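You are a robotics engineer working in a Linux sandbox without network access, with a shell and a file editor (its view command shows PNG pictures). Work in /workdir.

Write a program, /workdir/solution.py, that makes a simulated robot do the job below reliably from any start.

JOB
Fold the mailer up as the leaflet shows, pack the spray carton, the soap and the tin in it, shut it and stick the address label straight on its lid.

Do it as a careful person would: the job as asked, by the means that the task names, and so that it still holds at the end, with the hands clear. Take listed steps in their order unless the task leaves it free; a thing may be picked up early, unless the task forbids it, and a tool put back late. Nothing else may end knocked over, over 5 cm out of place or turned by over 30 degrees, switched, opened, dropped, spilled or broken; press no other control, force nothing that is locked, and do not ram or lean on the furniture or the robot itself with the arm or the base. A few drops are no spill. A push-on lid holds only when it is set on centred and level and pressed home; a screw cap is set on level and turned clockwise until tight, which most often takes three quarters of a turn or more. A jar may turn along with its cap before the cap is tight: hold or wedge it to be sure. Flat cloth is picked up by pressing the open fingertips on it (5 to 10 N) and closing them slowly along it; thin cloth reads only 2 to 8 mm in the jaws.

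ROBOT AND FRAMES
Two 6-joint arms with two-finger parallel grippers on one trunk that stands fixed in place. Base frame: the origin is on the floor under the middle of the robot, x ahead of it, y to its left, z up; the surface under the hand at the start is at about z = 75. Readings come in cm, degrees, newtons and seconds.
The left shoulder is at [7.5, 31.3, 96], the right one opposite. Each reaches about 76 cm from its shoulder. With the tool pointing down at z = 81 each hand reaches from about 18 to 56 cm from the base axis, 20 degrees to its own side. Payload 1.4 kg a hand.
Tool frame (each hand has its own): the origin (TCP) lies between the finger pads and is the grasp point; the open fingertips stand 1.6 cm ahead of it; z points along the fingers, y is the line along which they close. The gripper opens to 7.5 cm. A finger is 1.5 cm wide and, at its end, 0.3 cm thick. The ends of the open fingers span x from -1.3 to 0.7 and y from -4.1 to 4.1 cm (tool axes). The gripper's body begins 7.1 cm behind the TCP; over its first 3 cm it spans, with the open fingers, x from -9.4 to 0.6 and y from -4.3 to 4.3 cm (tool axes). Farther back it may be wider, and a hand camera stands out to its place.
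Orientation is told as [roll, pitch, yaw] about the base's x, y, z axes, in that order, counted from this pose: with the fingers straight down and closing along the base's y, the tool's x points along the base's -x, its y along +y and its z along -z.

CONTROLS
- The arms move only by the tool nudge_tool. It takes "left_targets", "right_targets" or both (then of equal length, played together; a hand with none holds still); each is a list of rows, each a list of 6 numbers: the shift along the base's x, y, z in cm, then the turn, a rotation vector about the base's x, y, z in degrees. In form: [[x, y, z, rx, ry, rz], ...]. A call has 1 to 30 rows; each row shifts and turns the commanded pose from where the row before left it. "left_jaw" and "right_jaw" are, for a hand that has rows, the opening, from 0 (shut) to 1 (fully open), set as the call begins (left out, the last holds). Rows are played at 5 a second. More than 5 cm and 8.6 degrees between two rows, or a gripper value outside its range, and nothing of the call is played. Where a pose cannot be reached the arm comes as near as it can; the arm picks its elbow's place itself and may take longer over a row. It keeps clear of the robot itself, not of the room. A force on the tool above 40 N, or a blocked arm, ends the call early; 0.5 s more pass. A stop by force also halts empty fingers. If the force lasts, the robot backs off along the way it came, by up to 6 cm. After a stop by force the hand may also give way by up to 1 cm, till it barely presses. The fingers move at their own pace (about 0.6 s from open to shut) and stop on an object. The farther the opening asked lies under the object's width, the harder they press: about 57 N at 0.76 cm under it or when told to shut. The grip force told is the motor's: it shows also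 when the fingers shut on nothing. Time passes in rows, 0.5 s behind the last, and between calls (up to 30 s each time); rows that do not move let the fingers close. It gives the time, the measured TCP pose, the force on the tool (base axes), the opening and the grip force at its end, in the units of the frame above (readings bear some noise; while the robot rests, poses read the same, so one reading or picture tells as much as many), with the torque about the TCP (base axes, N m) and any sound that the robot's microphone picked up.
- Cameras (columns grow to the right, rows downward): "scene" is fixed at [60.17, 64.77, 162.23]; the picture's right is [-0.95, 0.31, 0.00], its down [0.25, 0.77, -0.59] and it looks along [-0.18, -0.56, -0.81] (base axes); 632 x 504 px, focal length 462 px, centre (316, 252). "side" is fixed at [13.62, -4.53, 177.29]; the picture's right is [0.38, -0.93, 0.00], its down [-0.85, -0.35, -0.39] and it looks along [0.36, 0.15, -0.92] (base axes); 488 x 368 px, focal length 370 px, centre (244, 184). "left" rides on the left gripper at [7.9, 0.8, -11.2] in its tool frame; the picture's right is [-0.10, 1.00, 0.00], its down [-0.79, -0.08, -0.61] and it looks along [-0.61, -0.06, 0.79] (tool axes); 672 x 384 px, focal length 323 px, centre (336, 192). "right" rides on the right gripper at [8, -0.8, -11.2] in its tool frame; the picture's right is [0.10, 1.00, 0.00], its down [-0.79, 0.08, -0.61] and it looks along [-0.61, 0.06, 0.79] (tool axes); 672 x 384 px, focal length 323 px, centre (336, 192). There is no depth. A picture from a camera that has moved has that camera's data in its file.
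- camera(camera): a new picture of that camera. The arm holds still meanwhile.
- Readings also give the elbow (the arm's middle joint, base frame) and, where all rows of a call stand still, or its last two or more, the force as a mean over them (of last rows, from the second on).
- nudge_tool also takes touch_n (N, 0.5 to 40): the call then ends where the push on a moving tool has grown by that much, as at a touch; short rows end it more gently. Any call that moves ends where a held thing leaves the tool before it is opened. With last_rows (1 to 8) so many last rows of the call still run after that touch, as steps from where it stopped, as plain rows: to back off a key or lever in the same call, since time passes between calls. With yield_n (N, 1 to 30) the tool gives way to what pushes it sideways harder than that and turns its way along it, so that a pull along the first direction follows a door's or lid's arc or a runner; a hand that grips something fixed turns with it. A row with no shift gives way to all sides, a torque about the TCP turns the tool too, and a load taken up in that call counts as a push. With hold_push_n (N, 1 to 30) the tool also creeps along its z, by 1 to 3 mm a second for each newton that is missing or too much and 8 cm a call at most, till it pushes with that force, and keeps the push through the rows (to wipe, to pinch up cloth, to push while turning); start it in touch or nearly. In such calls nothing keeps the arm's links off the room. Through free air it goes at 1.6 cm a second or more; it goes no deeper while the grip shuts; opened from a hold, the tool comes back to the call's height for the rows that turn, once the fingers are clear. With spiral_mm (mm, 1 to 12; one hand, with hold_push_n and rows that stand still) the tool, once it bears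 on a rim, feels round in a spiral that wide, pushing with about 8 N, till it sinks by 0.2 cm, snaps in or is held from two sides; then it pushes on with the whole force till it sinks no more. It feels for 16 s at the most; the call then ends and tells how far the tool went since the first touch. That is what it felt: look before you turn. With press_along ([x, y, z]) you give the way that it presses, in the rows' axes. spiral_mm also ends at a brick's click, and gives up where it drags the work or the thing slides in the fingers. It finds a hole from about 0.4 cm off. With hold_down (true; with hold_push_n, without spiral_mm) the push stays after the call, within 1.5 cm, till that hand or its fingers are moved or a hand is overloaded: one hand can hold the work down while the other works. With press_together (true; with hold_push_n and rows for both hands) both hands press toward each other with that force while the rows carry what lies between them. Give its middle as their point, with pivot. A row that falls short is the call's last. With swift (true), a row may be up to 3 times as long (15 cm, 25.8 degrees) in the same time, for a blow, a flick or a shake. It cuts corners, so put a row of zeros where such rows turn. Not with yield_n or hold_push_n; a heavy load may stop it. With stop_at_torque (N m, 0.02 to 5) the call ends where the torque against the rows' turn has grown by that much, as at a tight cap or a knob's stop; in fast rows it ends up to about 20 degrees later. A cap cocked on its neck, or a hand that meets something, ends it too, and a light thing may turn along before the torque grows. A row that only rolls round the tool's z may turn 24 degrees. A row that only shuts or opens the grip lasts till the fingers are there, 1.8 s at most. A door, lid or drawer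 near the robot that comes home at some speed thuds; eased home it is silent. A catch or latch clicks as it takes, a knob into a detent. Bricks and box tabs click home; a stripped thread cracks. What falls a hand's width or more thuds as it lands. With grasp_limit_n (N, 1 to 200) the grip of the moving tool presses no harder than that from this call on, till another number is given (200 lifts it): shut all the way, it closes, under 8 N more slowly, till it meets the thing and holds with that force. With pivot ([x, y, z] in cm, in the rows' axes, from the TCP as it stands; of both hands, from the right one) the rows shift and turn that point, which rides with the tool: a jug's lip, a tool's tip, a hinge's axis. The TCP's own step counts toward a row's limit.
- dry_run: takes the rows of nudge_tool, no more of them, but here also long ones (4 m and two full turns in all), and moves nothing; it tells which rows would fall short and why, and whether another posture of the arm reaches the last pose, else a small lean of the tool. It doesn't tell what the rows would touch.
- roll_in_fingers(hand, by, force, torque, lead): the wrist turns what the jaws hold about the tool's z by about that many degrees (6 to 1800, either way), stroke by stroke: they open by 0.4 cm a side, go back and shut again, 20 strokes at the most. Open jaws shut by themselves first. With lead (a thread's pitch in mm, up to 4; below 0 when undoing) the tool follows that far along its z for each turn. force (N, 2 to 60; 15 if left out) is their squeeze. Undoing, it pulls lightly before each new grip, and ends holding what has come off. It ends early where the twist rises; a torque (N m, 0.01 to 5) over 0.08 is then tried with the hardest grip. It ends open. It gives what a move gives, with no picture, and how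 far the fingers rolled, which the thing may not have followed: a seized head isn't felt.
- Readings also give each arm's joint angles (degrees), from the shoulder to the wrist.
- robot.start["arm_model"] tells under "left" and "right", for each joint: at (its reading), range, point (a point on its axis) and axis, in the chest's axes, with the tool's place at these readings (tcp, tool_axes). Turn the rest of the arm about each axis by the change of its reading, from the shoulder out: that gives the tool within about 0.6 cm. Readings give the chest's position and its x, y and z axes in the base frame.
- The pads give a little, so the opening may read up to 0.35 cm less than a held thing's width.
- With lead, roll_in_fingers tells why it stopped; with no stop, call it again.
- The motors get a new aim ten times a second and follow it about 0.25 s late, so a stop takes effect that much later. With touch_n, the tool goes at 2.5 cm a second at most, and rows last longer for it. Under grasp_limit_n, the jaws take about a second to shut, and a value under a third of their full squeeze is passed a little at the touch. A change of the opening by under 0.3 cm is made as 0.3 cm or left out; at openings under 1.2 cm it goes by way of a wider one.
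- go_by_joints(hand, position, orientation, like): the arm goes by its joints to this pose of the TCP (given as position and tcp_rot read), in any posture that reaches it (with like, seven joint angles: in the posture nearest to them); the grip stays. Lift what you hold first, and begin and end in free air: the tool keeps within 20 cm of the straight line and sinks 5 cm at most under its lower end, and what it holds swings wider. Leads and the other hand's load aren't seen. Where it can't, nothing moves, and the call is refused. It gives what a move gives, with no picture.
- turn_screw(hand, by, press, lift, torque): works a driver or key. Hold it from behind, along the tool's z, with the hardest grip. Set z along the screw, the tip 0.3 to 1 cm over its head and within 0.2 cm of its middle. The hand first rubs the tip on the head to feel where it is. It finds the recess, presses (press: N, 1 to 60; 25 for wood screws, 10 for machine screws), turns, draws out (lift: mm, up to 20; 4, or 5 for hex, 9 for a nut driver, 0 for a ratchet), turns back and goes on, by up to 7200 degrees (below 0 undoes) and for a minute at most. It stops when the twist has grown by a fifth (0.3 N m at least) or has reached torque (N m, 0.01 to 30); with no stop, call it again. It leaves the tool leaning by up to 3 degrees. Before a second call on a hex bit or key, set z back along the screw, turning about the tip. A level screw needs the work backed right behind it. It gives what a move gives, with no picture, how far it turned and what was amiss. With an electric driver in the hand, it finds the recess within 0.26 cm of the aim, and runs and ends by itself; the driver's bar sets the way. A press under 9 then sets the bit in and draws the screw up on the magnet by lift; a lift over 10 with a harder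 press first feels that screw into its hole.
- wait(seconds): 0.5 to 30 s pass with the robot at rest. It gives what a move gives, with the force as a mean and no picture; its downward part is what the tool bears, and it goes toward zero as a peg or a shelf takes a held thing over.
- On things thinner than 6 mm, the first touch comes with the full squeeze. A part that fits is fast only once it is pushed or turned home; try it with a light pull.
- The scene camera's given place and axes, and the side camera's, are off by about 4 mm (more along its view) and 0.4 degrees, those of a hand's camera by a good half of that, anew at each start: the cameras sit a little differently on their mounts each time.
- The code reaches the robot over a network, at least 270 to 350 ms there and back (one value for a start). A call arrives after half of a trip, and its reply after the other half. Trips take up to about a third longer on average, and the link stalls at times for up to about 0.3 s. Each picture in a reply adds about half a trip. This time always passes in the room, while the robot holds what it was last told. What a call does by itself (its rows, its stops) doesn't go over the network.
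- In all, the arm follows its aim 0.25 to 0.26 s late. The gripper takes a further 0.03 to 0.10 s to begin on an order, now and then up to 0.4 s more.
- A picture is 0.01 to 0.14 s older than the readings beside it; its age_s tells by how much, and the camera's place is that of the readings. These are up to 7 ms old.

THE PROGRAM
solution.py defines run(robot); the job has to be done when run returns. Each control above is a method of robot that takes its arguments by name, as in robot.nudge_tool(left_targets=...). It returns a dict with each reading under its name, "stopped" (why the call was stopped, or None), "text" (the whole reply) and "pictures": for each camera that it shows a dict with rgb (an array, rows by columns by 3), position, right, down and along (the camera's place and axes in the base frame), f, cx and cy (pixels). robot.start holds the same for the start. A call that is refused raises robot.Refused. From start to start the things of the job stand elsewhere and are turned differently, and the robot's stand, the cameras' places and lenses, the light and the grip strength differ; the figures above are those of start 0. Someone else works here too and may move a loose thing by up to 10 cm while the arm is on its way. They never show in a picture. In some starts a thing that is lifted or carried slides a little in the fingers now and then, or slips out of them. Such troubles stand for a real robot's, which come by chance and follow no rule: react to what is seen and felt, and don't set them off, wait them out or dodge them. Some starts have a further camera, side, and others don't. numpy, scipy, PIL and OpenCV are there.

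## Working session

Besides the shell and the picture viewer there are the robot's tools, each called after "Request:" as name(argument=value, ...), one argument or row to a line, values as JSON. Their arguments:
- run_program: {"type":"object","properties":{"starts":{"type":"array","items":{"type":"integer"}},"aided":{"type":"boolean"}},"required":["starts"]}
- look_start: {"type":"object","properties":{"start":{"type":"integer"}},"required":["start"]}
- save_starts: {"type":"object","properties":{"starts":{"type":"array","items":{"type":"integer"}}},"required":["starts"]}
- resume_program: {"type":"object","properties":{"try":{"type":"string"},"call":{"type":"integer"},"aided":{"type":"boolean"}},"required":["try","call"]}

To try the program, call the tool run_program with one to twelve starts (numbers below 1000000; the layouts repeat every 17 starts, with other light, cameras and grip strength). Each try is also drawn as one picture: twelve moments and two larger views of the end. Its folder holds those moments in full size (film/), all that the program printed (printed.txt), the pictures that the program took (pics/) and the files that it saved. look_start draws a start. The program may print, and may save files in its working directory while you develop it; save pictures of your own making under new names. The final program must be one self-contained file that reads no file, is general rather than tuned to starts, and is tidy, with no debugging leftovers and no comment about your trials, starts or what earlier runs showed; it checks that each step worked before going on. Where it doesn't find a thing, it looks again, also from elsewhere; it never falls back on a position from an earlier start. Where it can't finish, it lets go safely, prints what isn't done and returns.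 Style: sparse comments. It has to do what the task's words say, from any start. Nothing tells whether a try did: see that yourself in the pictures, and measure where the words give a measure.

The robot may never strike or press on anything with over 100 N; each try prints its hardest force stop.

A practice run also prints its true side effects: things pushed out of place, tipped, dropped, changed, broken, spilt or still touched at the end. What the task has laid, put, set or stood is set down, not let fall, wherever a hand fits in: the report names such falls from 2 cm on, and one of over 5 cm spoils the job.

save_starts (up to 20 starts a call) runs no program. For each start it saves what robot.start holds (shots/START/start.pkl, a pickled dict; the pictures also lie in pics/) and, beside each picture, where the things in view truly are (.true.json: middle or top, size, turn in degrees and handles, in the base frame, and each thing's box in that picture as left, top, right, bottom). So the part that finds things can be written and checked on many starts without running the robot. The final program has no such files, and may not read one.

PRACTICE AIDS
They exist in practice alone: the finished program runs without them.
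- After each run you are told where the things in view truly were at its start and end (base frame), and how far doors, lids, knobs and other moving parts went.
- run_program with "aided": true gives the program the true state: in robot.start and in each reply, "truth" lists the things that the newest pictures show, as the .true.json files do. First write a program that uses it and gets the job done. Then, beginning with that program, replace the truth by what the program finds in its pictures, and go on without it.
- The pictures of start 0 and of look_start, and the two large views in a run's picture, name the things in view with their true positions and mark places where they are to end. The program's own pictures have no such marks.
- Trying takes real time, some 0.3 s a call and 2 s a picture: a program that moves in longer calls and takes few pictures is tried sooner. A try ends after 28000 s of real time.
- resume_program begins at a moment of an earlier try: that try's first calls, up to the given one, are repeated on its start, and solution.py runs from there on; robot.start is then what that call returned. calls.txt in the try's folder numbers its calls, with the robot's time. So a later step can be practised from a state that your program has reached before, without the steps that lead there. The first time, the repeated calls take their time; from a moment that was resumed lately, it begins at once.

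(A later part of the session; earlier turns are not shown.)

Request:
run_program(
  starts=[314,306,307,310,312,317,318,320],
  aided=true,
)

```text
start 314: the program ran to its end; ended at 539 s after 294 calls; force stops 0; side effects: order box right side is still touched; order box right inner is still touched; order box left dust is still touched; order box left back ear is still touched; order box right roll is still touched; picture: runs/133_start314/film.png
truly, at the start (base frame, cm): mailer middle [35.7, 1.1, 75.1], turned -94.0 degrees; spray carton middle [59.0, 26.3, 75.9], turned 156.0 degrees; mailer inside top [36.1, 1.1, 75.3], turned -94.0 degrees; soap middle [39.8, -31.9, 75.8], turned 88.0 degrees; tin middle [43.0, 31.1, 75.8], turned 151.0 degrees; address label middle [53.4, -26.9, 82.5], turned -92.0 degrees; mailer left front ear middle [27.7, 13.8, 75.1], turned to -0.0 degrees (shut 90.0, open 0.0); mailer left outer wall middle [36.7, 14.4, 75.1], turned to -0.0 degrees (shut 90.0, open 0.0); mailer left wall top middle [37.0, 18.1, 75.1], turned to 0.0 degrees (shut 90.0, open 0.0); mailer front wall middle [26.7, 1.8, 75.1], turned to -0.0 degrees (shut 90.0, open 0.0); mailer left inner wall middle [37.3, 21.9, 75.1], turned to 0.0 degrees (shut 90.0, open 0.0); mailer right wall top middle [34.4, -15.9, 75.1], turned to 0.0 degrees (shut 90.0, open 0.0); mailer right outer wall middle [34.7, -12.2, 75.1], turned to -0.0 degrees (shut 90.0, open 0.0); mailer right front ear middle [25.9, -10.2, 75.1], turned to -0.0 degrees (shut 90.0, open 0.0); mailer right inner wall middle [34.2, -19.6, 75.1], turned to 0.0 degrees (shut 90.0, open 0.0); mailer left back ear middle [45.6, 12.4, 75.1], turned to 0.0 degrees (shut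 90.0, open 0.0)
truly, at the end (base frame, cm): mailer middle [41.3, 6.5, 75.2], turned -89.0 degrees; spray carton middle [55.6, 32.1, 75.9], turned 162.0 degrees; mailer inside top [41.7, 6.5, 75.3], turned -89.0 degrees; soap middle [39.8, -31.9, 75.8], turned 88.0 degrees; tin middle [42.4, 40.7, 75.8], turned 166.0 degrees; address label middle [53.4, -26.9, 82.5], turned -92.0 degrees; mailer right outer wall middle [41.5, -3.3, 78.6], turned to 89.6 degrees (shut 90.0, open 0.0); mailer right inner wall middle [41.4, -2.7, 78.7], turned to 89.7 degrees (shut 90.0, open 0.0); mailer right back ear middle [44.8, -3.0, 78.6], turned to 89.5 degrees (shut 90.0, open 0.0); mailer right wall top middle [41.5, -3.0, 82.1], turned to 90.7 degrees (shut 90.0, open 0.0); mailer right front ear middle [38.3, -3.0, 78.5], turned to 89.5 degrees (shut 90.0, open 0.0); mailer left back ear middle [44.6, 16.2, 78.6], turned to 86.1 degrees (shut 90.0, open 0.0); mailer left front ear middle [38.0, 15.9, 78.5], turned to 91.9 degrees (shut 90.0, open 0.0); mailer back wall middle [47.2, 6.6, 78.6], turned to 85.6 degrees (shut 90.0, open 0.0); mailer front wall middle [35.6, 6.4, 78.6], turned to 89.4 degrees (shut 90.0, open 0.0); mailer lid middle [48.0, 6.6, 87.5], turned to -1.2 degrees (shut 90.0, open 0.0)
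truly, parts that move: mailer left front ear turns from 90 (shut) to 0 (open) degrees: -0 at the start, -1.5 to 172 on the way, 91.9 at the end; mailer left outer wall turns from 90 (shut) to 0 (open) degrees: -0 at the start, -0 to 2.2 on the way, 0.1 at the end; mailer left wall top turns from 90 (shut) to 0 (open) degrees: 0 at the start, 0 to 14.8 on the way, 1.9 at the end; mailer front wall turns from 90 (shut) to 0 (open) degrees: -0 at the start, -0 to 135.2 on the way, 89.4 at the end; mailer left inner wall turns from 90 (shut) to 0 (open) degrees: 0 at the start, 0 to 46.8 on the way, 19.8 at the end; mailer right wall top turns from 90 (shut) to 0 (open) degrees: 0 at the start, 0 to 90.7 on the way, 90.7 at the end; mailer right outer wall turns from 90 (shut) to 0 (open) degrees: -0 at the start, -0.1 to 90.7 on the way, 89.6 at the end; mailer right front ear turns from 90 (shut) to 0 (open) degrees: -0 at the start, -1.7 to 172 on the way, 89.5 at the end

start 306: the program ran to its end; ended at 524 s after 287 calls; force stops 0; side effects: order box right side is still touched; order box right inner is still touched; order box left front ear is still touched; order box left back ear is still touched; picture: runs/133_start306/film.png
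truly, at the start (base frame, cm): mailer middle [40.9, 7.9, 75.1], turned -83.0 degrees; spray carton middle [49.8, 41.6, 75.9], turned 58.0 degrees; mailer inside top [41.3, 7.9, 75.3], turned -83.0 degrees; soap middle [39.6, -22.9, 75.8], turned -104.0 degrees; tin middle [52.5, 30.7, 75.8], turned 67.0 degrees; address label middle [61.0, -28.1, 82.5], turned -57.0 degrees; mailer right front ear middle [33.5, -5.2, 75.1], turned to -0.0 degrees (shut 90.0, open 0.0); mailer left front ear middle [30.4, 18.7, 75.1], turned to -0.0 degrees (shut 90.0, open 0.0); mailer left wall top middle [38.7, 24.8, 75.1], turned to 0.0 degrees (shut 90.0, open 0.0); mailer left outer wall middle [39.2, 21.1, 75.1], turned to -0.0 degrees (shut 90.0, open 0.0); mailer left inner wall middle [38.2, 28.5, 75.1], turned to 0.0 degrees (shut 90.0, open 0.0); mailer front wall middle [31.9, 6.7, 75.1], turned to 0.0 degrees (shut 90.0, open 0.0); mailer right outer wall middle [42.5, -5.3, 75.1], turned to -0.0 degrees (shut 90.0, open 0.0); mailer right wall top middle [43.0, -9.1, 75.1], turned to 0.0 degrees (shut 90.0, open 0.0); mailer right inner wall middle [43.5, -12.7, 75.1], turned to 0.0 degrees (shut 90.0, open 0.0); mailer left back ear middle [48.2, 20.9, 75.1], turned to 0.0 degrees (shut 90.0, open 0.0)
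truly, at the end (base frame, cm): mailer middle [41.4, 2.6, 75.1], turned -90.0 degrees; spray carton middle [49.8, 41.6, 75.9], turned 58.0 degrees; mailer inside top [41.8, 2.6, 75.3], turned -90.0 degrees; soap middle [37.4, -32.5, 75.8], turned -112.0 degrees; tin middle [52.5, 30.7, 75.8], turned 67.0 degrees; address label middle [61.0, -28.1, 82.5], turned -57.0 degrees; mailer right outer wall middle [41.4, -7.3, 78.6], turned to 89.6 degrees (shut 90.0, open 0.0); mailer right inner wall middle [41.4, -6.6, 78.7], turned to 90.6 degrees (shut 90.0, open 0.0); mailer right back ear middle [44.9, -6.9, 78.7], turned to 89.5 degrees (shut 90.0, open 0.0); mailer right wall top middle [41.4, -6.9, 82.1], turned to 89.8 degrees (shut 90.0, open 0.0); mailer right front ear middle [37.9, -6.9, 78.7], turned to 89.5 degrees (shut 90.0, open 0.0); mailer left front ear middle [37.9, 12.0, 78.7], turned to 91.4 degrees (shut 90.0, open 0.0); mailer left back ear middle [44.9, 12.1, 78.7], turned to 90.2 degrees (shut 90.0, open 0.0); mailer front wall middle [35.4, 2.6, 78.6], turned to 84.2 degrees (shut 90.0, open 0.0); mailer back wall middle [47.4, 2.6, 78.6], turned to 84.2 degrees (shut 90.0, open 0.0); mailer left lid wing middle [48.3, 13.8, 87.5], turned to 0.0 degrees (shut 90.0, open 0.0)
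truly, parts that move: mailer right front ear turns from 90 (shut) to 0 (open) degrees: -0 at the start, -1.6 to 172 on the way, 89.5 at the end; mailer left front ear turns from 90 (shut) to 0 (open) degrees: -0 at the start, -0 to 172 on the way, 91.4 at the end; mailer left wall top turns from 90 (shut) to 0 (open) degrees: 0 at the start, 0 to 15.2 on the way, 2 at the end; mailer left outer wall turns from 90 (shut) to 0 (open) degrees: -0 at the start, -0 to 2.3 on the way, 0.2 at the end; mailer left inner wall turns from 90 (shut) to 0 (open) degrees: 0 at the start, 0 to 46.2 on the way, 19 at the end; mailer front wall turns from 90 (shut) to 0 (open) degrees: 0 at the start, 0 to 134 on the way, 84.2 at the end; mailer right outer wall turns from 90 (shut) to 0 (open) degrees: -0 at the start, -0.1 to 90.6 on the way, 89.6 at the end; mailer right wall top turns from 90 (shut) to 0 (open) degrees: 0 at the start, 0 to 98.6 on the way, 89.8 at the end

start 307: the program ran to its end; ended at 609 s after 345 calls; force stops 0; side effects: order box right side is still touched; order box right inner is still touched; order box left front ear is still touched; order box left back ear is still touched; picture: runs/133_start307/film.png
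truly, at the start (base frame, cm): mailer middle [45.6, -1.1, 75.1], turned -65.0 degrees; spray carton middle [42.2, 31.2, 75.9], turned 37.0 degrees; mailer inside top [46.0, -1.0, 75.3], turned -65.0 degrees; soap middle [38.9, -32.6, 75.8], turned -35.0 degrees; tin middle [64.2, 30.2, 75.8], turned 52.0 degrees; address label middle [53.0, -43.1, 82.5], turned -59.0 degrees; mailer front wall middle [37.4, -5.0, 75.1], turned to 0.0 degrees (shut 90.0, open 0.0); mailer right front ear middle [42.5, -15.8, 75.1], turned to -0.0 degrees (shut 90.0, open 0.0); mailer left inner wall middle [36.9, 17.7, 75.1], turned to 0.0 degrees (shut 90.0, open 0.0); mailer left wall top middle [38.4, 14.4, 75.1], turned to 0.0 degrees (shut 90.0, open 0.0); mailer left front ear middle [32.4, 6.0, 75.1], turned to -0.0 degrees (shut 90.0, open 0.0); mailer left outer wall middle [40.0, 10.9, 75.1], turned to -0.0 degrees (shut 90.0, open 0.0); mailer right outer wall middle [51.2, -13.2, 75.1], turned to -0.0 degrees (shut 90.0, open 0.0); mailer left back ear middle [48.7, 13.5, 75.1], turned to 0.0 degrees (shut 90.0, open 0.0); mailer right wall top middle [52.8, -16.6, 75.1], turned to 0.0 degrees (shut 90.0, open 0.0); mailer right inner wall middle [54.4, -20.0, 75.1], turned to 0.0 degrees (shut 90.0, open 0.0)
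truly, at the end (base frame, cm): mailer middle [42.0, 2.7, 75.1], turned -90.0 degrees; spray carton middle [50.1, 34.5, 75.9], turned 41.0 degrees; mailer inside top [42.4, 2.7, 75.3], turned -90.0 degrees; soap middle [38.9, -32.6, 75.8], turned -35.0 degrees; tin middle [55.2, 26.0, 75.8], turned 48.0 degrees; address label middle [53.0, -43.1, 82.5], turned -59.0 degrees; mailer right outer wall middle [42.1, -7.2, 78.6], turned to 89.6 degrees (shut 90.0, open 0.0); mailer right inner wall middle [42.1, -6.5, 78.6], turned to 89.8 degrees (shut 90.0, open 0.0); mailer right back ear middle [45.5, -6.8, 78.7], turned to 89.5 degrees (shut 90.0, open 0.0); mailer right wall top middle [42.1, -6.8, 82.0], turned to 90.6 degrees (shut 90.0, open 0.0); mailer right front ear middle [38.7, -6.9, 78.7], turned to 89.5 degrees (shut 90.0, open 0.0); mailer left front ear middle [38.6, 12.0, 78.7], turned to 93.0 degrees (shut 90.0, open 0.0); mailer left back ear middle [45.5, 12.2, 78.7], turned to 89.0 degrees (shut 90.0, open 0.0); mailer front wall middle [36.1, 2.7, 78.6], turned to 85.4 degrees (shut 90.0, open 0.0); mailer back wall middle [48.0, 2.7, 78.6], turned to 84.9 degrees (shut 90.0, open 0.0); mailer lid middle [48.9, 2.7, 87.5], turned to -0.5 degrees (shut 90.0, open 0.0)
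truly, parts that move: mailer front wall turns from 90 (shut) to 0 (open) degrees: 0 at the start, 0 to 121.7 on the way, 85.4 at the end; mailer right front ear turns from 90 (shut) to 0 (open) degrees: -0 at the start, -1.8 to 172 on the way, 89.5 at the end; mailer left inner wall turns from 90 (shut) to 0 (open) degrees: 0 at the start, 0 to 48.5 on the way, 20.3 at the end; mailer left wall top turns from 90 (shut) to 0 (open) degrees: 0 at the start, 0 to 14.4 on the way, 1.6 at the end; mailer left front ear turns from 90 (shut) to 0 (open) degrees: -0 at the start, -0 to 172 on the way, 93 at the end; mailer left outer wall turns from 90 (shut) to 0 (open) degrees: -0 at the start, -0 to 2.2 on the way, 0.1 at the end; mailer right outer wall turns from 90 (shut) to 0 (open) degrees: -0 at the start, -0.1 to 90.4 on the way, 89.6 at the end; mailer left back ear turns from 90 (shut) to 0 (open) degrees: 0 at the start, 0 to 172 on the way, 89 at the end

start 310: the program ran to its end; ended at 532 s after 289 calls; force stops 0; side effects: order box right side is still touched; order box right inner is still touched; order box left front ear is still touched; order box left back ear is still touched; order box right roll is still touched; picture: runs/133_start310/film.png
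truly, at the start (base frame, cm): mailer middle [32.6, 6.7, 75.1], turned -93.0 degrees; spray carton middle [48.3, 46.3, 75.9], turned 73.0 degrees; mailer inside top [33.0, 6.7, 75.3], turned -93.0 degrees; soap middle [35.5, -27.4, 75.8], turned -124.0 degrees; tin middle [64.2, 22.0, 75.8], turned 35.0 degrees; address label middle [48.5, -22.6, 82.5], turned -122.0 degrees; mailer left outer wall middle [33.3, 20.0, 75.1], turned to -0.0 degrees (shut 90.0, open 0.0); mailer right front ear middle [23.0, -4.8, 75.1], turned to -0.0 degrees (shut 90.0, open 0.0); mailer left wall top middle [33.5, 23.8, 75.1], turned to 0.0 degrees (shut 90.0, open 0.0); mailer right outer wall middle [31.8, -6.5, 75.1], turned to -0.0 degrees (shut 90.0, open 0.0); mailer right wall top middle [31.6, -10.3, 75.1], turned to 0.0 degrees (shut 90.0, open 0.0); mailer left back ear middle [42.2, 18.2, 75.1], turned to 0.0 degrees (shut 90.0, open 0.0); mailer left inner wall middle [33.7, 27.5, 75.1], turned to 0.0 degrees (shut 90.0, open 0.0); mailer right inner wall middle [31.4, -14.0, 75.1], turned to 0.0 degrees (shut 90.0, open 0.0); mailer left front ear middle [24.3, 19.2, 75.1], turned to -0.0 degrees (shut 90.0, open 0.0); mailer front wall middle [23.5, 7.2, 75.1], turned to -0.0 degrees (shut 90.0, open 0.0)
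truly, at the end (base frame, cm): mailer middle [40.8, 17.5, 75.1], turned -89.0 degrees; spray carton middle [50.9, 49.7, 75.9], turned 76.0 degrees; mailer inside top [41.2, 17.5, 75.3], turned -89.0 degrees; soap middle [32.3, -27.9, 75.8], turned -123.0 degrees; tin middle [54.0, 34.3, 75.8], turned 48.0 degrees; address label middle [48.5, -22.6, 82.5], turned -122.0 degrees; mailer right outer wall middle [41.0, 7.7, 78.6], turned to 90.3 degrees (shut 90.0, open 0.0); mailer right inner wall middle [41.0, 8.3, 78.6], turned to 88.7 degrees (shut 90.0, open 0.0); mailer right back ear middle [44.4, 8.1, 78.7], turned to 89.8 degrees (shut 90.0, open 0.0); mailer right wall top middle [41.0, 8.1, 82.0], turned to 91.7 degrees (shut 90.0, open 0.0); mailer right front ear middle [37.6, 7.9, 78.7], turned to 89.8 degrees (shut 90.0, open 0.0); mailer left front ear middle [37.2, 26.6, 78.7], turned to 98.0 degrees (shut 90.0, open 0.0); mailer left back ear middle [44.1, 27.1, 78.7], turned to 90.0 degrees (shut 90.0, open 0.0); mailer front wall middle [34.9, 17.4, 78.6], turned to 85.4 degrees (shut 90.0, open 0.0); mailer back wall middle [46.8, 17.6, 78.6], turned to 85.3 degrees (shut 90.0, open 0.0); mailer lid middle [47.6, 17.6, 87.5], turned to -0.6 degrees (shut 90.0, open 0.0)
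truly, parts that move: mailer left outer wall turns from 90 (shut) to 0 (open) degrees: -0 at the start, -0 to 2.2 on the way, 0.1 at the end; mailer right front ear turns from 90 (shut) to 0 (open) degrees: -0 at the start, -3.4 to 172 on the way, 89.8 at the end; mailer left wall top turns from 90 (shut) to 0 (open) degrees: 0 at the start, 0 to 15 on the way, 1.2 at the end; mailer right outer wall turns from 90 (shut) to 0 (open) degrees: -0 at the start, -0 to 90.4 on the way, 90.3 at the end; mailer right wall top turns from 90 (shut) to 0 (open) degrees: 0 at the start, 0 to 98.9 on the way, 91.7 at the end; mailer left back ear turns from 90 (shut) to 0 (open) degrees: 0 at the start, 0 to 172 on the way, 90 at the end; mailer left inner wall turns from 90 (shut) to 0 (open) degrees: 0 at the start, 0 to 45.6 on the way, 19.2 at the end; mailer right inner wall turns from 90 (shut) to 0 (open) degrees: 0 at the start, 0 to 111 on the way, 88.7 at the end

start 312: the program ran to its end; ended at 633 s after 373 calls; force stops 0; side effects: order box right side is still touched; order box right inner is still touched; order box left front ear is still touched; order box left dust is still touched; order box left back ear is still touched; order box right roll is still touched; picture: runs/133_start312/film.png
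truly, at the start (base frame, cm): mailer middle [27.8, 7.2, 75.1], turned -88.0 degrees; spray carton middle [53.5, 29.5, 75.9], turned 62.0 degrees; mailer inside top [28.2, 7.2, 75.3], turned -88.0 degrees; soap middle [31.9, -28.6, 75.8], turned 1.0 degrees; tin middle [49.7, 40.5, 75.8], turned 170.0 degrees; address label middle [43.6, -26.1, 82.5], turned -72.0 degrees; mailer right outer wall middle [28.1, -6.1, 75.1], turned to -0.0 degrees (shut 90.0, open 0.0); mailer right wall top middle [28.2, -9.9, 75.1], turned to 0.0 degrees (shut 90.0, open 0.0); mailer right inner wall middle [28.3, -13.6, 75.1], turned to 0.0 degrees (shut 90.0, open 0.0); mailer right front ear middle [19.1, -5.1, 75.1], turned to -0.0 degrees (shut 90.0, open 0.0); mailer right back ear middle [37.0, -4.6, 75.1], turned to 0.0 degrees (shut 90.0, open 0.0); mailer left outer wall middle [27.4, 20.5, 75.1], turned to -0.0 degrees (shut 90.0, open 0.0); mailer left wall top middle [27.3, 24.3, 75.1], turned to 0.0 degrees (shut 90.0, open 0.0); mailer left back ear middle [36.4, 19.4, 75.1], turned to 0.0 degrees (shut 90.0, open 0.0); mailer left front ear middle [18.5, 18.9, 75.1], turned to -0.0 degrees (shut 90.0, open 0.0); mailer back wall middle [36.9, 7.4, 75.1], turned to -0.0 degrees (shut 90.0, open 0.0)
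truly, at the end (base frame, cm): mailer middle [41.6, 17.6, 75.1], turned -88.0 degrees; spray carton middle [56.3, 36.2, 75.9], turned 70.0 degrees; mailer inside top [42.0, 17.6, 75.3], turned -88.0 degrees; soap middle [30.9, -35.1, 75.8], turned -12.0 degrees; tin middle [49.6, 48.1, 75.8], turned -180.0 degrees; address label middle [43.6, -26.1, 82.5], turned -72.0 degrees; mailer right outer wall middle [42.0, 7.8, 78.6], turned to 89.6 degrees (shut 90.0, open 0.0); mailer right inner wall middle [42.0, 8.4, 78.7], turned to 92.7 degrees (shut 90.0, open 0.0); mailer right wall top middle [42.0, 8.1, 82.1], turned to 87.8 degrees (shut 90.0, open 0.0); mailer right front ear middle [38.7, 8.0, 78.6], turned to 89.5 degrees (shut 90.0, open 0.0); mailer left back ear middle [44.7, 27.2, 78.7], turned to 91.2 degrees (shut 90.0, open 0.0); mailer left front ear middle [37.9, 26.5, 78.6], turned to 99.2 degrees (shut 90.0, open 0.0); mailer back wall middle [47.6, 17.9, 78.6], turned to 83.7 degrees (shut 90.0, open 0.0); mailer lid middle [48.9, 17.9, 87.4], turned to -2.8 degrees (shut 90.0, open 0.0); mailer front wall middle [35.8, 17.4, 78.6], turned to 86.4 degrees (shut 90.0, open 0.0); mailer left lid wing middle [48.7, 29.2, 87.4], turned to -7.8 degrees (shut 90.0, open 0.0)
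truly, parts that move: mailer right outer wall turns from 90 (shut) to 0 (open) degrees: -0 at the start, -0.1 to 90.7 on the way, 89.6 at the end; mailer right wall top turns from 90 (shut) to 0 (open) degrees: 0 at the start, 0 to 87.8 on the way, 87.8 at the end; mailer right inner wall turns from 90 (shut) to 0 (open) degrees: 0 at the start, 0 to 110.7 on the way, 92.7 at the end; mailer right front ear turns from 90 (shut) to 0 (open) degrees: -0 at the start, -2.1 to 172 on the way, 89.5 at the end; mailer right back ear turns from 90 (shut) to 0 (open) degrees: 0 at the start, -0.1 to 172 on the way, 89.5 at the end; mailer left outer wall turns from 90 (shut) to 0 (open) degrees: -0 at the start, -0 to 1.9 on the way, 0.2 at the end; mailer left wall top turns from 90 (shut) to 0 (open) degrees: 0 at the start, 0 to 13.1 on the way, 0.1 at the end; mailer left back ear turns from 90 (shut) to 0 (open) degrees: 0 at the start, -0.1 to 172 on the way, 91.2 at the end

start 317: the program ran to its end; ended at 720 s after 413 calls; force stops 0; side effects: none; picture: runs/133_start317/film.png
truly, at the start (base frame, cm): mailer middle [29.4, 13.2, 75.1], turned -113.0 degrees; spray carton middle [47.5, 42.4, 75.9], turned -138.0 degrees; mailer inside top [29.7, 13.1, 75.3], turned -113.0 degrees; soap middle [23.1, -21.0, 75.8], turned -171.0 degrees; tin middle [49.0, 27.4, 75.8], turned -150.0 degrees; address label middle [37.8, -31.2, 82.5], turned -90.0 degrees; mailer right wall top middle [22.6, -2.4, 75.1], turned to 0.0 degrees (shut 90.0, open 0.0); mailer right outer wall middle [24.1, 1.0, 75.1], turned to -0.0 degrees (shut 90.0, open 0.0); mailer right back ear middle [32.8, -1.3, 75.1], turned to 0.0 degrees (shut 90.0, open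 0.0); mailer right inner wall middle [21.1, -5.8, 75.1], turned to 0.0 degrees (shut 90.0, open 0.0); mailer right front ear middle [16.4, 5.8, 75.1], turned to -0.0 degrees (shut 90.0, open 0.0); mailer right lid wing middle [41.4, -4.3, 75.1], turned to 0.0 degrees (shut 90.0, open 0.0); mailer back wall middle [37.7, 9.6, 75.1], turned to -0.0 degrees (shut 90.0, open 0.0); mailer left outer wall middle [34.7, 25.4, 75.1], turned to -0.0 degrees (shut 90.0, open 0.0); mailer left wall top middle [36.2, 28.9, 75.1], turned to 0.0 degrees (shut 90.0, open 0.0); mailer left front ear middle [25.9, 27.8, 75.1], turned to -0.0 degrees (shut 90.0, open 0.0)
truly, at the end (base frame, cm): mailer middle [39.9, 14.6, 75.2], turned -90.0 degrees; spray carton middle [52.8, 44.5, 75.9], turned -137.0 degrees; mailer inside top [40.3, 14.6, 75.3], turned -90.0 degrees; soap middle [28.1, -21.3, 75.8], turned -175.0 degrees; tin middle [52.6, 34.4, 75.8], turned -142.0 degrees; address label middle [37.8, -31.2, 82.5], turned -90.0 degrees; mailer left inner wall middle [40.1, 35.2, 76.4], turned to 19.2 degrees (shut 90.0, open 0.0); mailer right inner wall middle [39.8, -5.9, 76.5], turned to 19.8 degrees (shut 90.0, open 0.0); mailer left front ear middle [36.3, 23.7, 78.8], turned to 98.6 degrees (shut 90.0, open 0.0); mailer left wall top middle [40.1, 31.7, 75.2], turned to 2.2 degrees (shut 90.0, open 0.0); mailer right front ear middle [36.1, 5.7, 78.8], turned to 102.9 degrees (shut 90.0, open 0.0); mailer right wall top middle [39.8, -2.5, 75.2], turned to 3.3 degrees (shut 90.0, open 0.0); mailer left outer wall middle [40.0, 27.9, 75.2], turned to 0.2 degrees (shut 90.0, open 0.0); mailer right outer wall middle [39.9, 1.3, 75.1], turned to -0.0 degrees (shut 90.0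, open 0.0); mailer left back ear middle [46.2, 24.0, 79.3], turned to 91.0 degrees (shut 90.0, open 0.0); mailer right back ear middle [46.1, 5.1, 79.3], turned to 89.4 degrees (shut 90.0, open 0.0)
truly, parts that move: mailer right wall top turns from 90 (shut) to 0 (open) degrees: 0 at the start, 0 to 15.7 on the way, 3.3 at the end; mailer right outer wall turns from 90 (shut) to 0 (open) degrees: -0 at the start, -0.2 to 2.6 on the way, -0 at the end; mailer right back ear turns from 90 (shut) to 0 (open) degrees: 0 at the start, -0.1 to 172 on the way, 89.4 at the end; mailer right inner wall turns from 90 (shut) to 0 (open) degrees: 0 at the start, 0 to 47.4 on the way, 19.8 at the end; mailer right front ear turns from 90 (shut) to 0 (open) degrees: -0 at the start, -1.7 to 172 on the way, 102.9 at the end; mailer right lid wing turns from 90 (shut) to 0 (open) degrees: 0 at the start, 0 to 0.1 on the way, 0 at the end; mailer back wall turns from 90 (shut) to 0 (open) degrees: -0 at the start, -0 to 92.5 on the way, 44.7 at the end; mailer left outer wall turns from 90 (shut) to 0 (open) degrees: -0 at the start, -0.2 to 2 on the way, 0.2 at the end

start 318: the program ran to its end; ended at 657 s after 387 calls; force stops 0; side effects: order box right side is still touched; order box right inner is still touched; order box left front ear is still touched; order box left back ear is still touched; picture: runs/133_start318/film.png
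truly, at the start (base frame, cm): mailer middle [28.2, 0.6, 75.1], turned -75.0 degrees; spray carton middle [36.5, 26.0, 75.9], turned -23.0 degrees; mailer inside top [28.6, 0.7, 75.3], turned -75.0 degrees; soap middle [49.7, -15.4, 75.8], turned 119.0 degrees; tin middle [35.9, 42.2, 75.8], turned 61.0 degrees; address label middle [35.2, -30.2, 82.5], turned -102.0 degrees; mailer right outer wall middle [31.6, -12.3, 75.1], turned to -0.0 degrees (shut 90.0, open 0.0); mailer right wall top middle [32.6, -15.9, 75.1], turned to 0.0 degrees (shut 90.0, open 0.0); mailer right back ear middle [39.9, -8.7, 75.1], turned to 0.0 degrees (shut 90.0, open 0.0); mailer right front ear middle [22.6, -13.3, 75.1], turned to -0.0 degrees (shut 90.0, open 0.0); mailer right inner wall middle [33.6, -19.5, 75.1], turned to 0.0 degrees (shut 90.0, open 0.0); mailer back wall middle [37.0, 2.9, 75.1], turned to -0.0 degrees (shut 90.0, open 0.0); mailer front wall middle [19.4, -1.8, 75.1], turned to 0.0 degrees (shut 90.0, open 0.0); mailer left back ear middle [33.7, 14.5, 75.1], turned to 0.0 degrees (shut 90.0, open 0.0); mailer left outer wall middle [24.7, 13.4, 75.1], turned to -0.0 degrees (shut 90.0, open 0.0); mailer left wall top middle [23.8, 17.1, 75.1], turned to 0.0 degrees (shut 90.0, open 0.0)
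truly, at the end (base frame, cm): mailer middle [41.5, 14.9, 75.1], turned -89.0 degrees; spray carton middle [48.0, 44.6, 75.9], turned 4.0 degrees; mailer inside top [41.9, 14.9, 75.3], turned -89.0 degrees; soap middle [53.6, -17.5, 75.8], turned 115.0 degrees; tin middle [35.3, 45.3, 75.8], turned 66.0 degrees; address label middle [35.2, -30.2, 82.5], turned -102.0 degrees; mailer right outer wall middle [41.7, 5.1, 78.6], turned to 89.7 degrees (shut 90.0, open 0.0); mailer right inner wall middle [41.7, 5.7, 78.6], turned to 89.9 degrees (shut 90.0, open 0.0); mailer right back ear middle [45.0, 5.5, 78.6], turned to 89.5 degrees (shut 90.0, open 0.0); mailer right wall top middle [41.7, 5.4, 82.0], turned to 90.5 degrees (shut 90.0, open 0.0); mailer right front ear middle [38.5, 5.3, 78.5], turned to 89.5 degrees (shut 90.0, open 0.0); mailer left back ear middle [44.7, 24.4, 78.6], turned to 91.6 degrees (shut 90.0, open 0.0); mailer left front ear middle [38.1, 24.1, 78.5], turned to 96.4 degrees (shut 90.0, open 0.0); mailer back wall middle [47.4, 15.0, 78.6], turned to 86.1 degrees (shut 90.0, open 0.0); mailer front wall middle [35.8, 14.8, 78.6], turned to 89.1 degrees (shut 90.0, open 0.0); mailer lid middle [48.0, 15.0, 87.5], turned to -0.3 degrees (shut 90.0, open 0.0)
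truly, parts that move: mailer right outer wall turns from 90 (shut) to 0 (open) degrees: -0 at the start, -0.1 to 90.7 on the way, 89.7 at the end; mailer right wall top turns from 90 (shut) to 0 (open) degrees: 0 at the start, 0 to 95.9 on the way, 90.5 at the end; mailer right back ear turns from 90 (shut) to 0 (open) degrees: 0 at the start, -0.1 to 172 on the way, 89.5 at the end; mailer right front ear turns from 90 (shut) to 0 (open) degrees: -0 at the start, -1.6 to 172 on the way, 89.5 at the end; mailer right inner wall turns from 90 (shut) to 0 (open) degrees: 0 at the start, 0 to 110.7 on the way, 89.9 at the end; mailer back wall turns from 90 (shut) to 0 (open) degrees: -0 at the start, -0 to 92.4 on the way, 86.1 at the end; mailer front wall turns from 90 (shut) to 0 (open) degrees: 0 at the start, 0 to 135.2 on the way, 89.1 at the end; mailer left back ear turns from 90 (shut) to 0 (open) degrees: 0 at the start, -0.1 to 172 on the way, 91.6 at the end

start 320: the program ran to its end; ended at 520 s after 313 calls; force stops 0; side effects: order box right side is still touched; order box right inner is still touched; order box left front ear is still touched; order box left back ear is still touched; picture: runs/133_start320/film.png
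truly, at the start (base frame, cm): mailer middle [37.9, 2.0, 75.1], turned -112.0 degrees; spray carton middle [50.5, 34.7, 75.9], turned 80.0 degrees; mailer inside top [38.3, 1.8, 75.3], turned -112.0 degrees; soap middle [38.9, -32.3, 75.8], turned 63.0 degrees; tin middle [60.3, 27.9, 75.8], turned -60.0 degrees; address label middle [54.1, -31.6, 82.5], turned -74.0 degrees; mailer right wall top middle [31.6, -13.9, 75.1], turned to 0.0 degrees (shut 90.0, open 0.0); mailer right inner wall middle [30.2, -17.3, 75.1], turned to 0.0 degrees (shut 90.0, open 0.0); mailer right outer wall middle [33.0, -10.4, 75.1], turned to -0.0 degrees (shut 90.0, open 0.0); mailer right front ear middle [25.2, -5.8, 75.1], turned to -0.0 degrees (shut 90.0, open 0.0); mailer right back ear middle [41.8, -12.5, 75.1], turned to 0.0 degrees (shut 90.0, open 0.0); mailer front wall middle [29.5, 5.4, 75.1], turned to 0.0 degrees (shut 90.0, open 0.0); mailer right lid wing middle [50.5, -15.2, 75.1], turned to 0.0 degrees (shut 90.0, open 0.0); mailer back wall middle [46.4, -1.4, 75.1], turned to -0.0 degrees (shut 90.0, open 0.0); mailer lid middle [54.7, -4.7, 75.1], turned to -0.0 degrees (shut 90.0, open 0.0); label feeder middle [58.3, -30.5, 78.7], turned -74.0 degrees
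truly, at the end (base frame, cm): mailer middle [41.5, 2.2, 75.1], turned -89.0 degrees; spray carton middle [50.5, 34.7, 75.9], turned 80.0 degrees; mailer inside top [41.9, 2.2, 75.3], turned -89.0 degrees; soap middle [38.9, -32.3, 75.8], turned 63.0 degrees; tin middle [56.1, 25.8, 75.8], turned -62.0 degrees; address label middle [54.1, -31.6, 82.5], turned -74.0 degrees; mailer right outer wall middle [41.6, -7.6, 78.6], turned to 89.6 degrees (shut 90.0, open 0.0); mailer right inner wall middle [41.6, -7.0, 78.7], turned to 92.6 degrees (shut 90.0, open 0.0); mailer right wall top middle [41.6, -7.3, 82.1], turned to 87.8 degrees (shut 90.0, open 0.0); mailer right front ear middle [38.3, -7.3, 78.6], turned to 89.5 degrees (shut 90.0, open 0.0); mailer left back ear middle [44.9, 11.9, 78.7], turned to 87.3 degrees (shut 90.0, open 0.0); mailer left front ear middle [38.1, 11.7, 78.6], turned to 88.2 degrees (shut 90.0, open 0.0); mailer back wall middle [47.5, 2.3, 78.6], turned to 83.8 degrees (shut 90.0, open 0.0); mailer front wall middle [35.7, 2.1, 78.6], turned to 87.7 degrees (shut 90.0, open 0.0); mailer left lid wing middle [48.3, 13.6, 87.5], turned to 0.0 degrees (shut 90.0, open 0.0); mailer lid middle [48.5, 2.3, 87.5], turned to -0.1 degrees (shut 90.0, open 0.0)
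truly, parts that move: mailer right wall top turns from 90 (shut) to 0 (open) degrees: 0 at the start, 0 to 87.8 on the way, 87.8 at the end; mailer right inner wall turns from 90 (shut) to 0 (open) degrees: 0 at the start, 0 to 110.6 on the way, 92.6 at the end; mailer right outer wall turns from 90 (shut) to 0 (open) degrees: -0 at the start, -0 to 90.7 on the way, 89.6 at the end; mailer right front ear turns from 90 (shut) to 0 (open) degrees: -0 at the start, -1.4 to 172 on the way, 89.5 at the end; mailer right back ear turns from 90 (shut) to 0 (open) degrees: 0 at the start, 0 to 172 on the way, 89.5 at the end; mailer front wall turns from 90 (shut) to 0 (open) degrees: 0 at the start, 0 to 133.9 on the way, 87.7 at the end; mailer right lid wing turns from 90 (shut) to 0 (open) degrees: 0 at the start, 0 to 0 on the way, 0 at the end; mailer back wall turns from 90 (shut) to 0 (open) degrees: -0 at the start, -0 to 92.4 on the way, 83.8 at the end
```

```bash
cd /workdir; ls runs | tail -12; for d in runs/133_*; do echo $d; awk '/== insist bar_walls/{f=1} f' $d/o.txt | grep -E '\| F |upset|== (roll|seat|end|EXC|let)' | sed -E 's/.*\| F //' | cut -c1-60 | tr '\n' ';' | cut -c1-900; echo; done
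```

```text
132_start297
132_start303
132_start304
132_start305
133_start306
133_start307
133_start310
133_start312
133_start314
133_start317
133_start318
133_start320
runs/133_start306
89.3/88.5 B 90.5/91.3;85.0/84.2 B 89.5/90.0;87.2/86.4 B 87.2/87.7;== roll_wall -1 call 259 t 465 | back=88 front=86 lbear=88 l;== seat_wall -1 call 270 t 492 | rfear=89 rinn=71 rout=89 rt;   !! upset;== end call 287 t 524 real 761 | back=84 front=84 rinn=91 rt;

runs/133_start307
86.4/85.7 B 90.4/91.5;   !! upset relay;== let go call 269 | back=91 front=72 lfear=99 lid=-2 @41.4,;86.9/86.5 B 91.4/92.0;89.1/88.8 B 89.1/89.7;== roll_wall -1 call 325 t 566 | front=89 lbear=87 lfear=93 ;== seat_wall -1 call 336 t 592 | rbear=90 rfear=90 rinn=66 r;   !! upset;== end call 345 t 608 real 826 | back=85 front=85 rinn=90 rt;

runs/133_start310
90.2/89.7 B 86.1/87.2;89.0/88.5 B 87.2/88.3;== roll_wall -1 call 269 t 489 | back=88 front=88 lbear=89 l;== seat_wall -1 call 280 t 515 | back=90 rfear=90 rinn=64 ro;   !! upset;== end call 289 t 532 real 751 | back=85 front=85 rinn=89 rt;

runs/133_start312
86.6/86.2 B 90.4/91.1;   !! upset relay;84.2/80.9 B 44.1/44.6;== let go call 294 | back=45 front=81 lbear=91 lfear=102 @41;84.1/80.9 B 44.1/44.6;83.9/80.9 B 44.6/44.6;83.4/79.9 B 89.8/90.4;90.3/89.7 B 88.8/90.1;89.5/88.9 B 85.5/85.9;== roll_wall -1 call 353 t 591 | back=86 front=89 lbear=88 l;== seat_wall -1 call 364 t 617 | rbear=89 rfear=90 rinn=64 r;   !! upset;== end call 373 t 633 real 869 | back=84 front=86 lbear=91 l;

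runs/133_start314
86.4/86.0 B 89.2/90.1;88.9/88.5 B 86.7/87.5;== roll_wall -1 call 256 t 467 | back=88 front=88 lbear=88 l;== seat_wall -1 call 267 t 494 | back=86 front=90 lfear=97 r;   !! upset;== end call 294 t 538 real 735 | lbear=86 lfear=92 lwin=-8 r;

runs/133_start317
89.1/88.5 B 89.1/90.4;   !! upset relay;75.3/80.7 B 45.9/46.1;== let go call 279 | front=81 lid=-2 @39.6,14.6,1;73.3/80.7 B 46.0/46.1;68.3/80.7 B 46.0/46.1;67.7/80.2 B 88.9/89.9;74.9/80.7 B 44.7/44.5;== let go call 342 | back=44 lbear=90 lid=0 @40.0,14.5,1;72.8/80.7 B 45.0/44.5;67.4/80.7 B 44.9/44.5;66.8/80.0 B 89.1/89.9;71.7/80.7 B 44.3/44.7;== let go call 405 | lfear=99 rbear=89 @39.9,14.6,0;71.9/80.7 B 44.7/44.7;== EXC call 413 Failed('bar_walls did not work in three trie;

runs/133_start318
89.4/89.3 B 90.3/91.2;   !! upset relay;73.8/80.7 B 44.6/91.1;== let go call 308 | back=91 front=81 lbear=92 lfear=102 lid;73.9/80.7 B 44.7/91.1;80.6/80.7 B 45.0/44.7;81.4/80.1 B 90.8/91.0;91.3/91.0 B 90.0/90.9;88.7/88.9 B 85.6/85.5;== roll_wall -1 call 368 t 616 | back=86 front=89 lbear=90 l;== seat_wall -1 call 379 t 642 | rfear=90 rinn=68 rout=89 rt;== end call 387 t 657 real 966 | lbear=92 lfear=96 rinn=90 r;

runs/133_start320
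88.5/87.8 B 92.1/92.4;84.3/83.6 B 90.3/90.5;88.3/87.6 B 86.1/86.2;== roll_wall -1 call 285 t 462 | back=86 front=88 lbear=87 l;== seat_wall -1 call 296 t 488 | lfear=90 rfear=90 rinn=67 r;   !! upset;== end call 313 t 519 real 767 | lfear=88 rinn=93 @41.5,2.2,;
```

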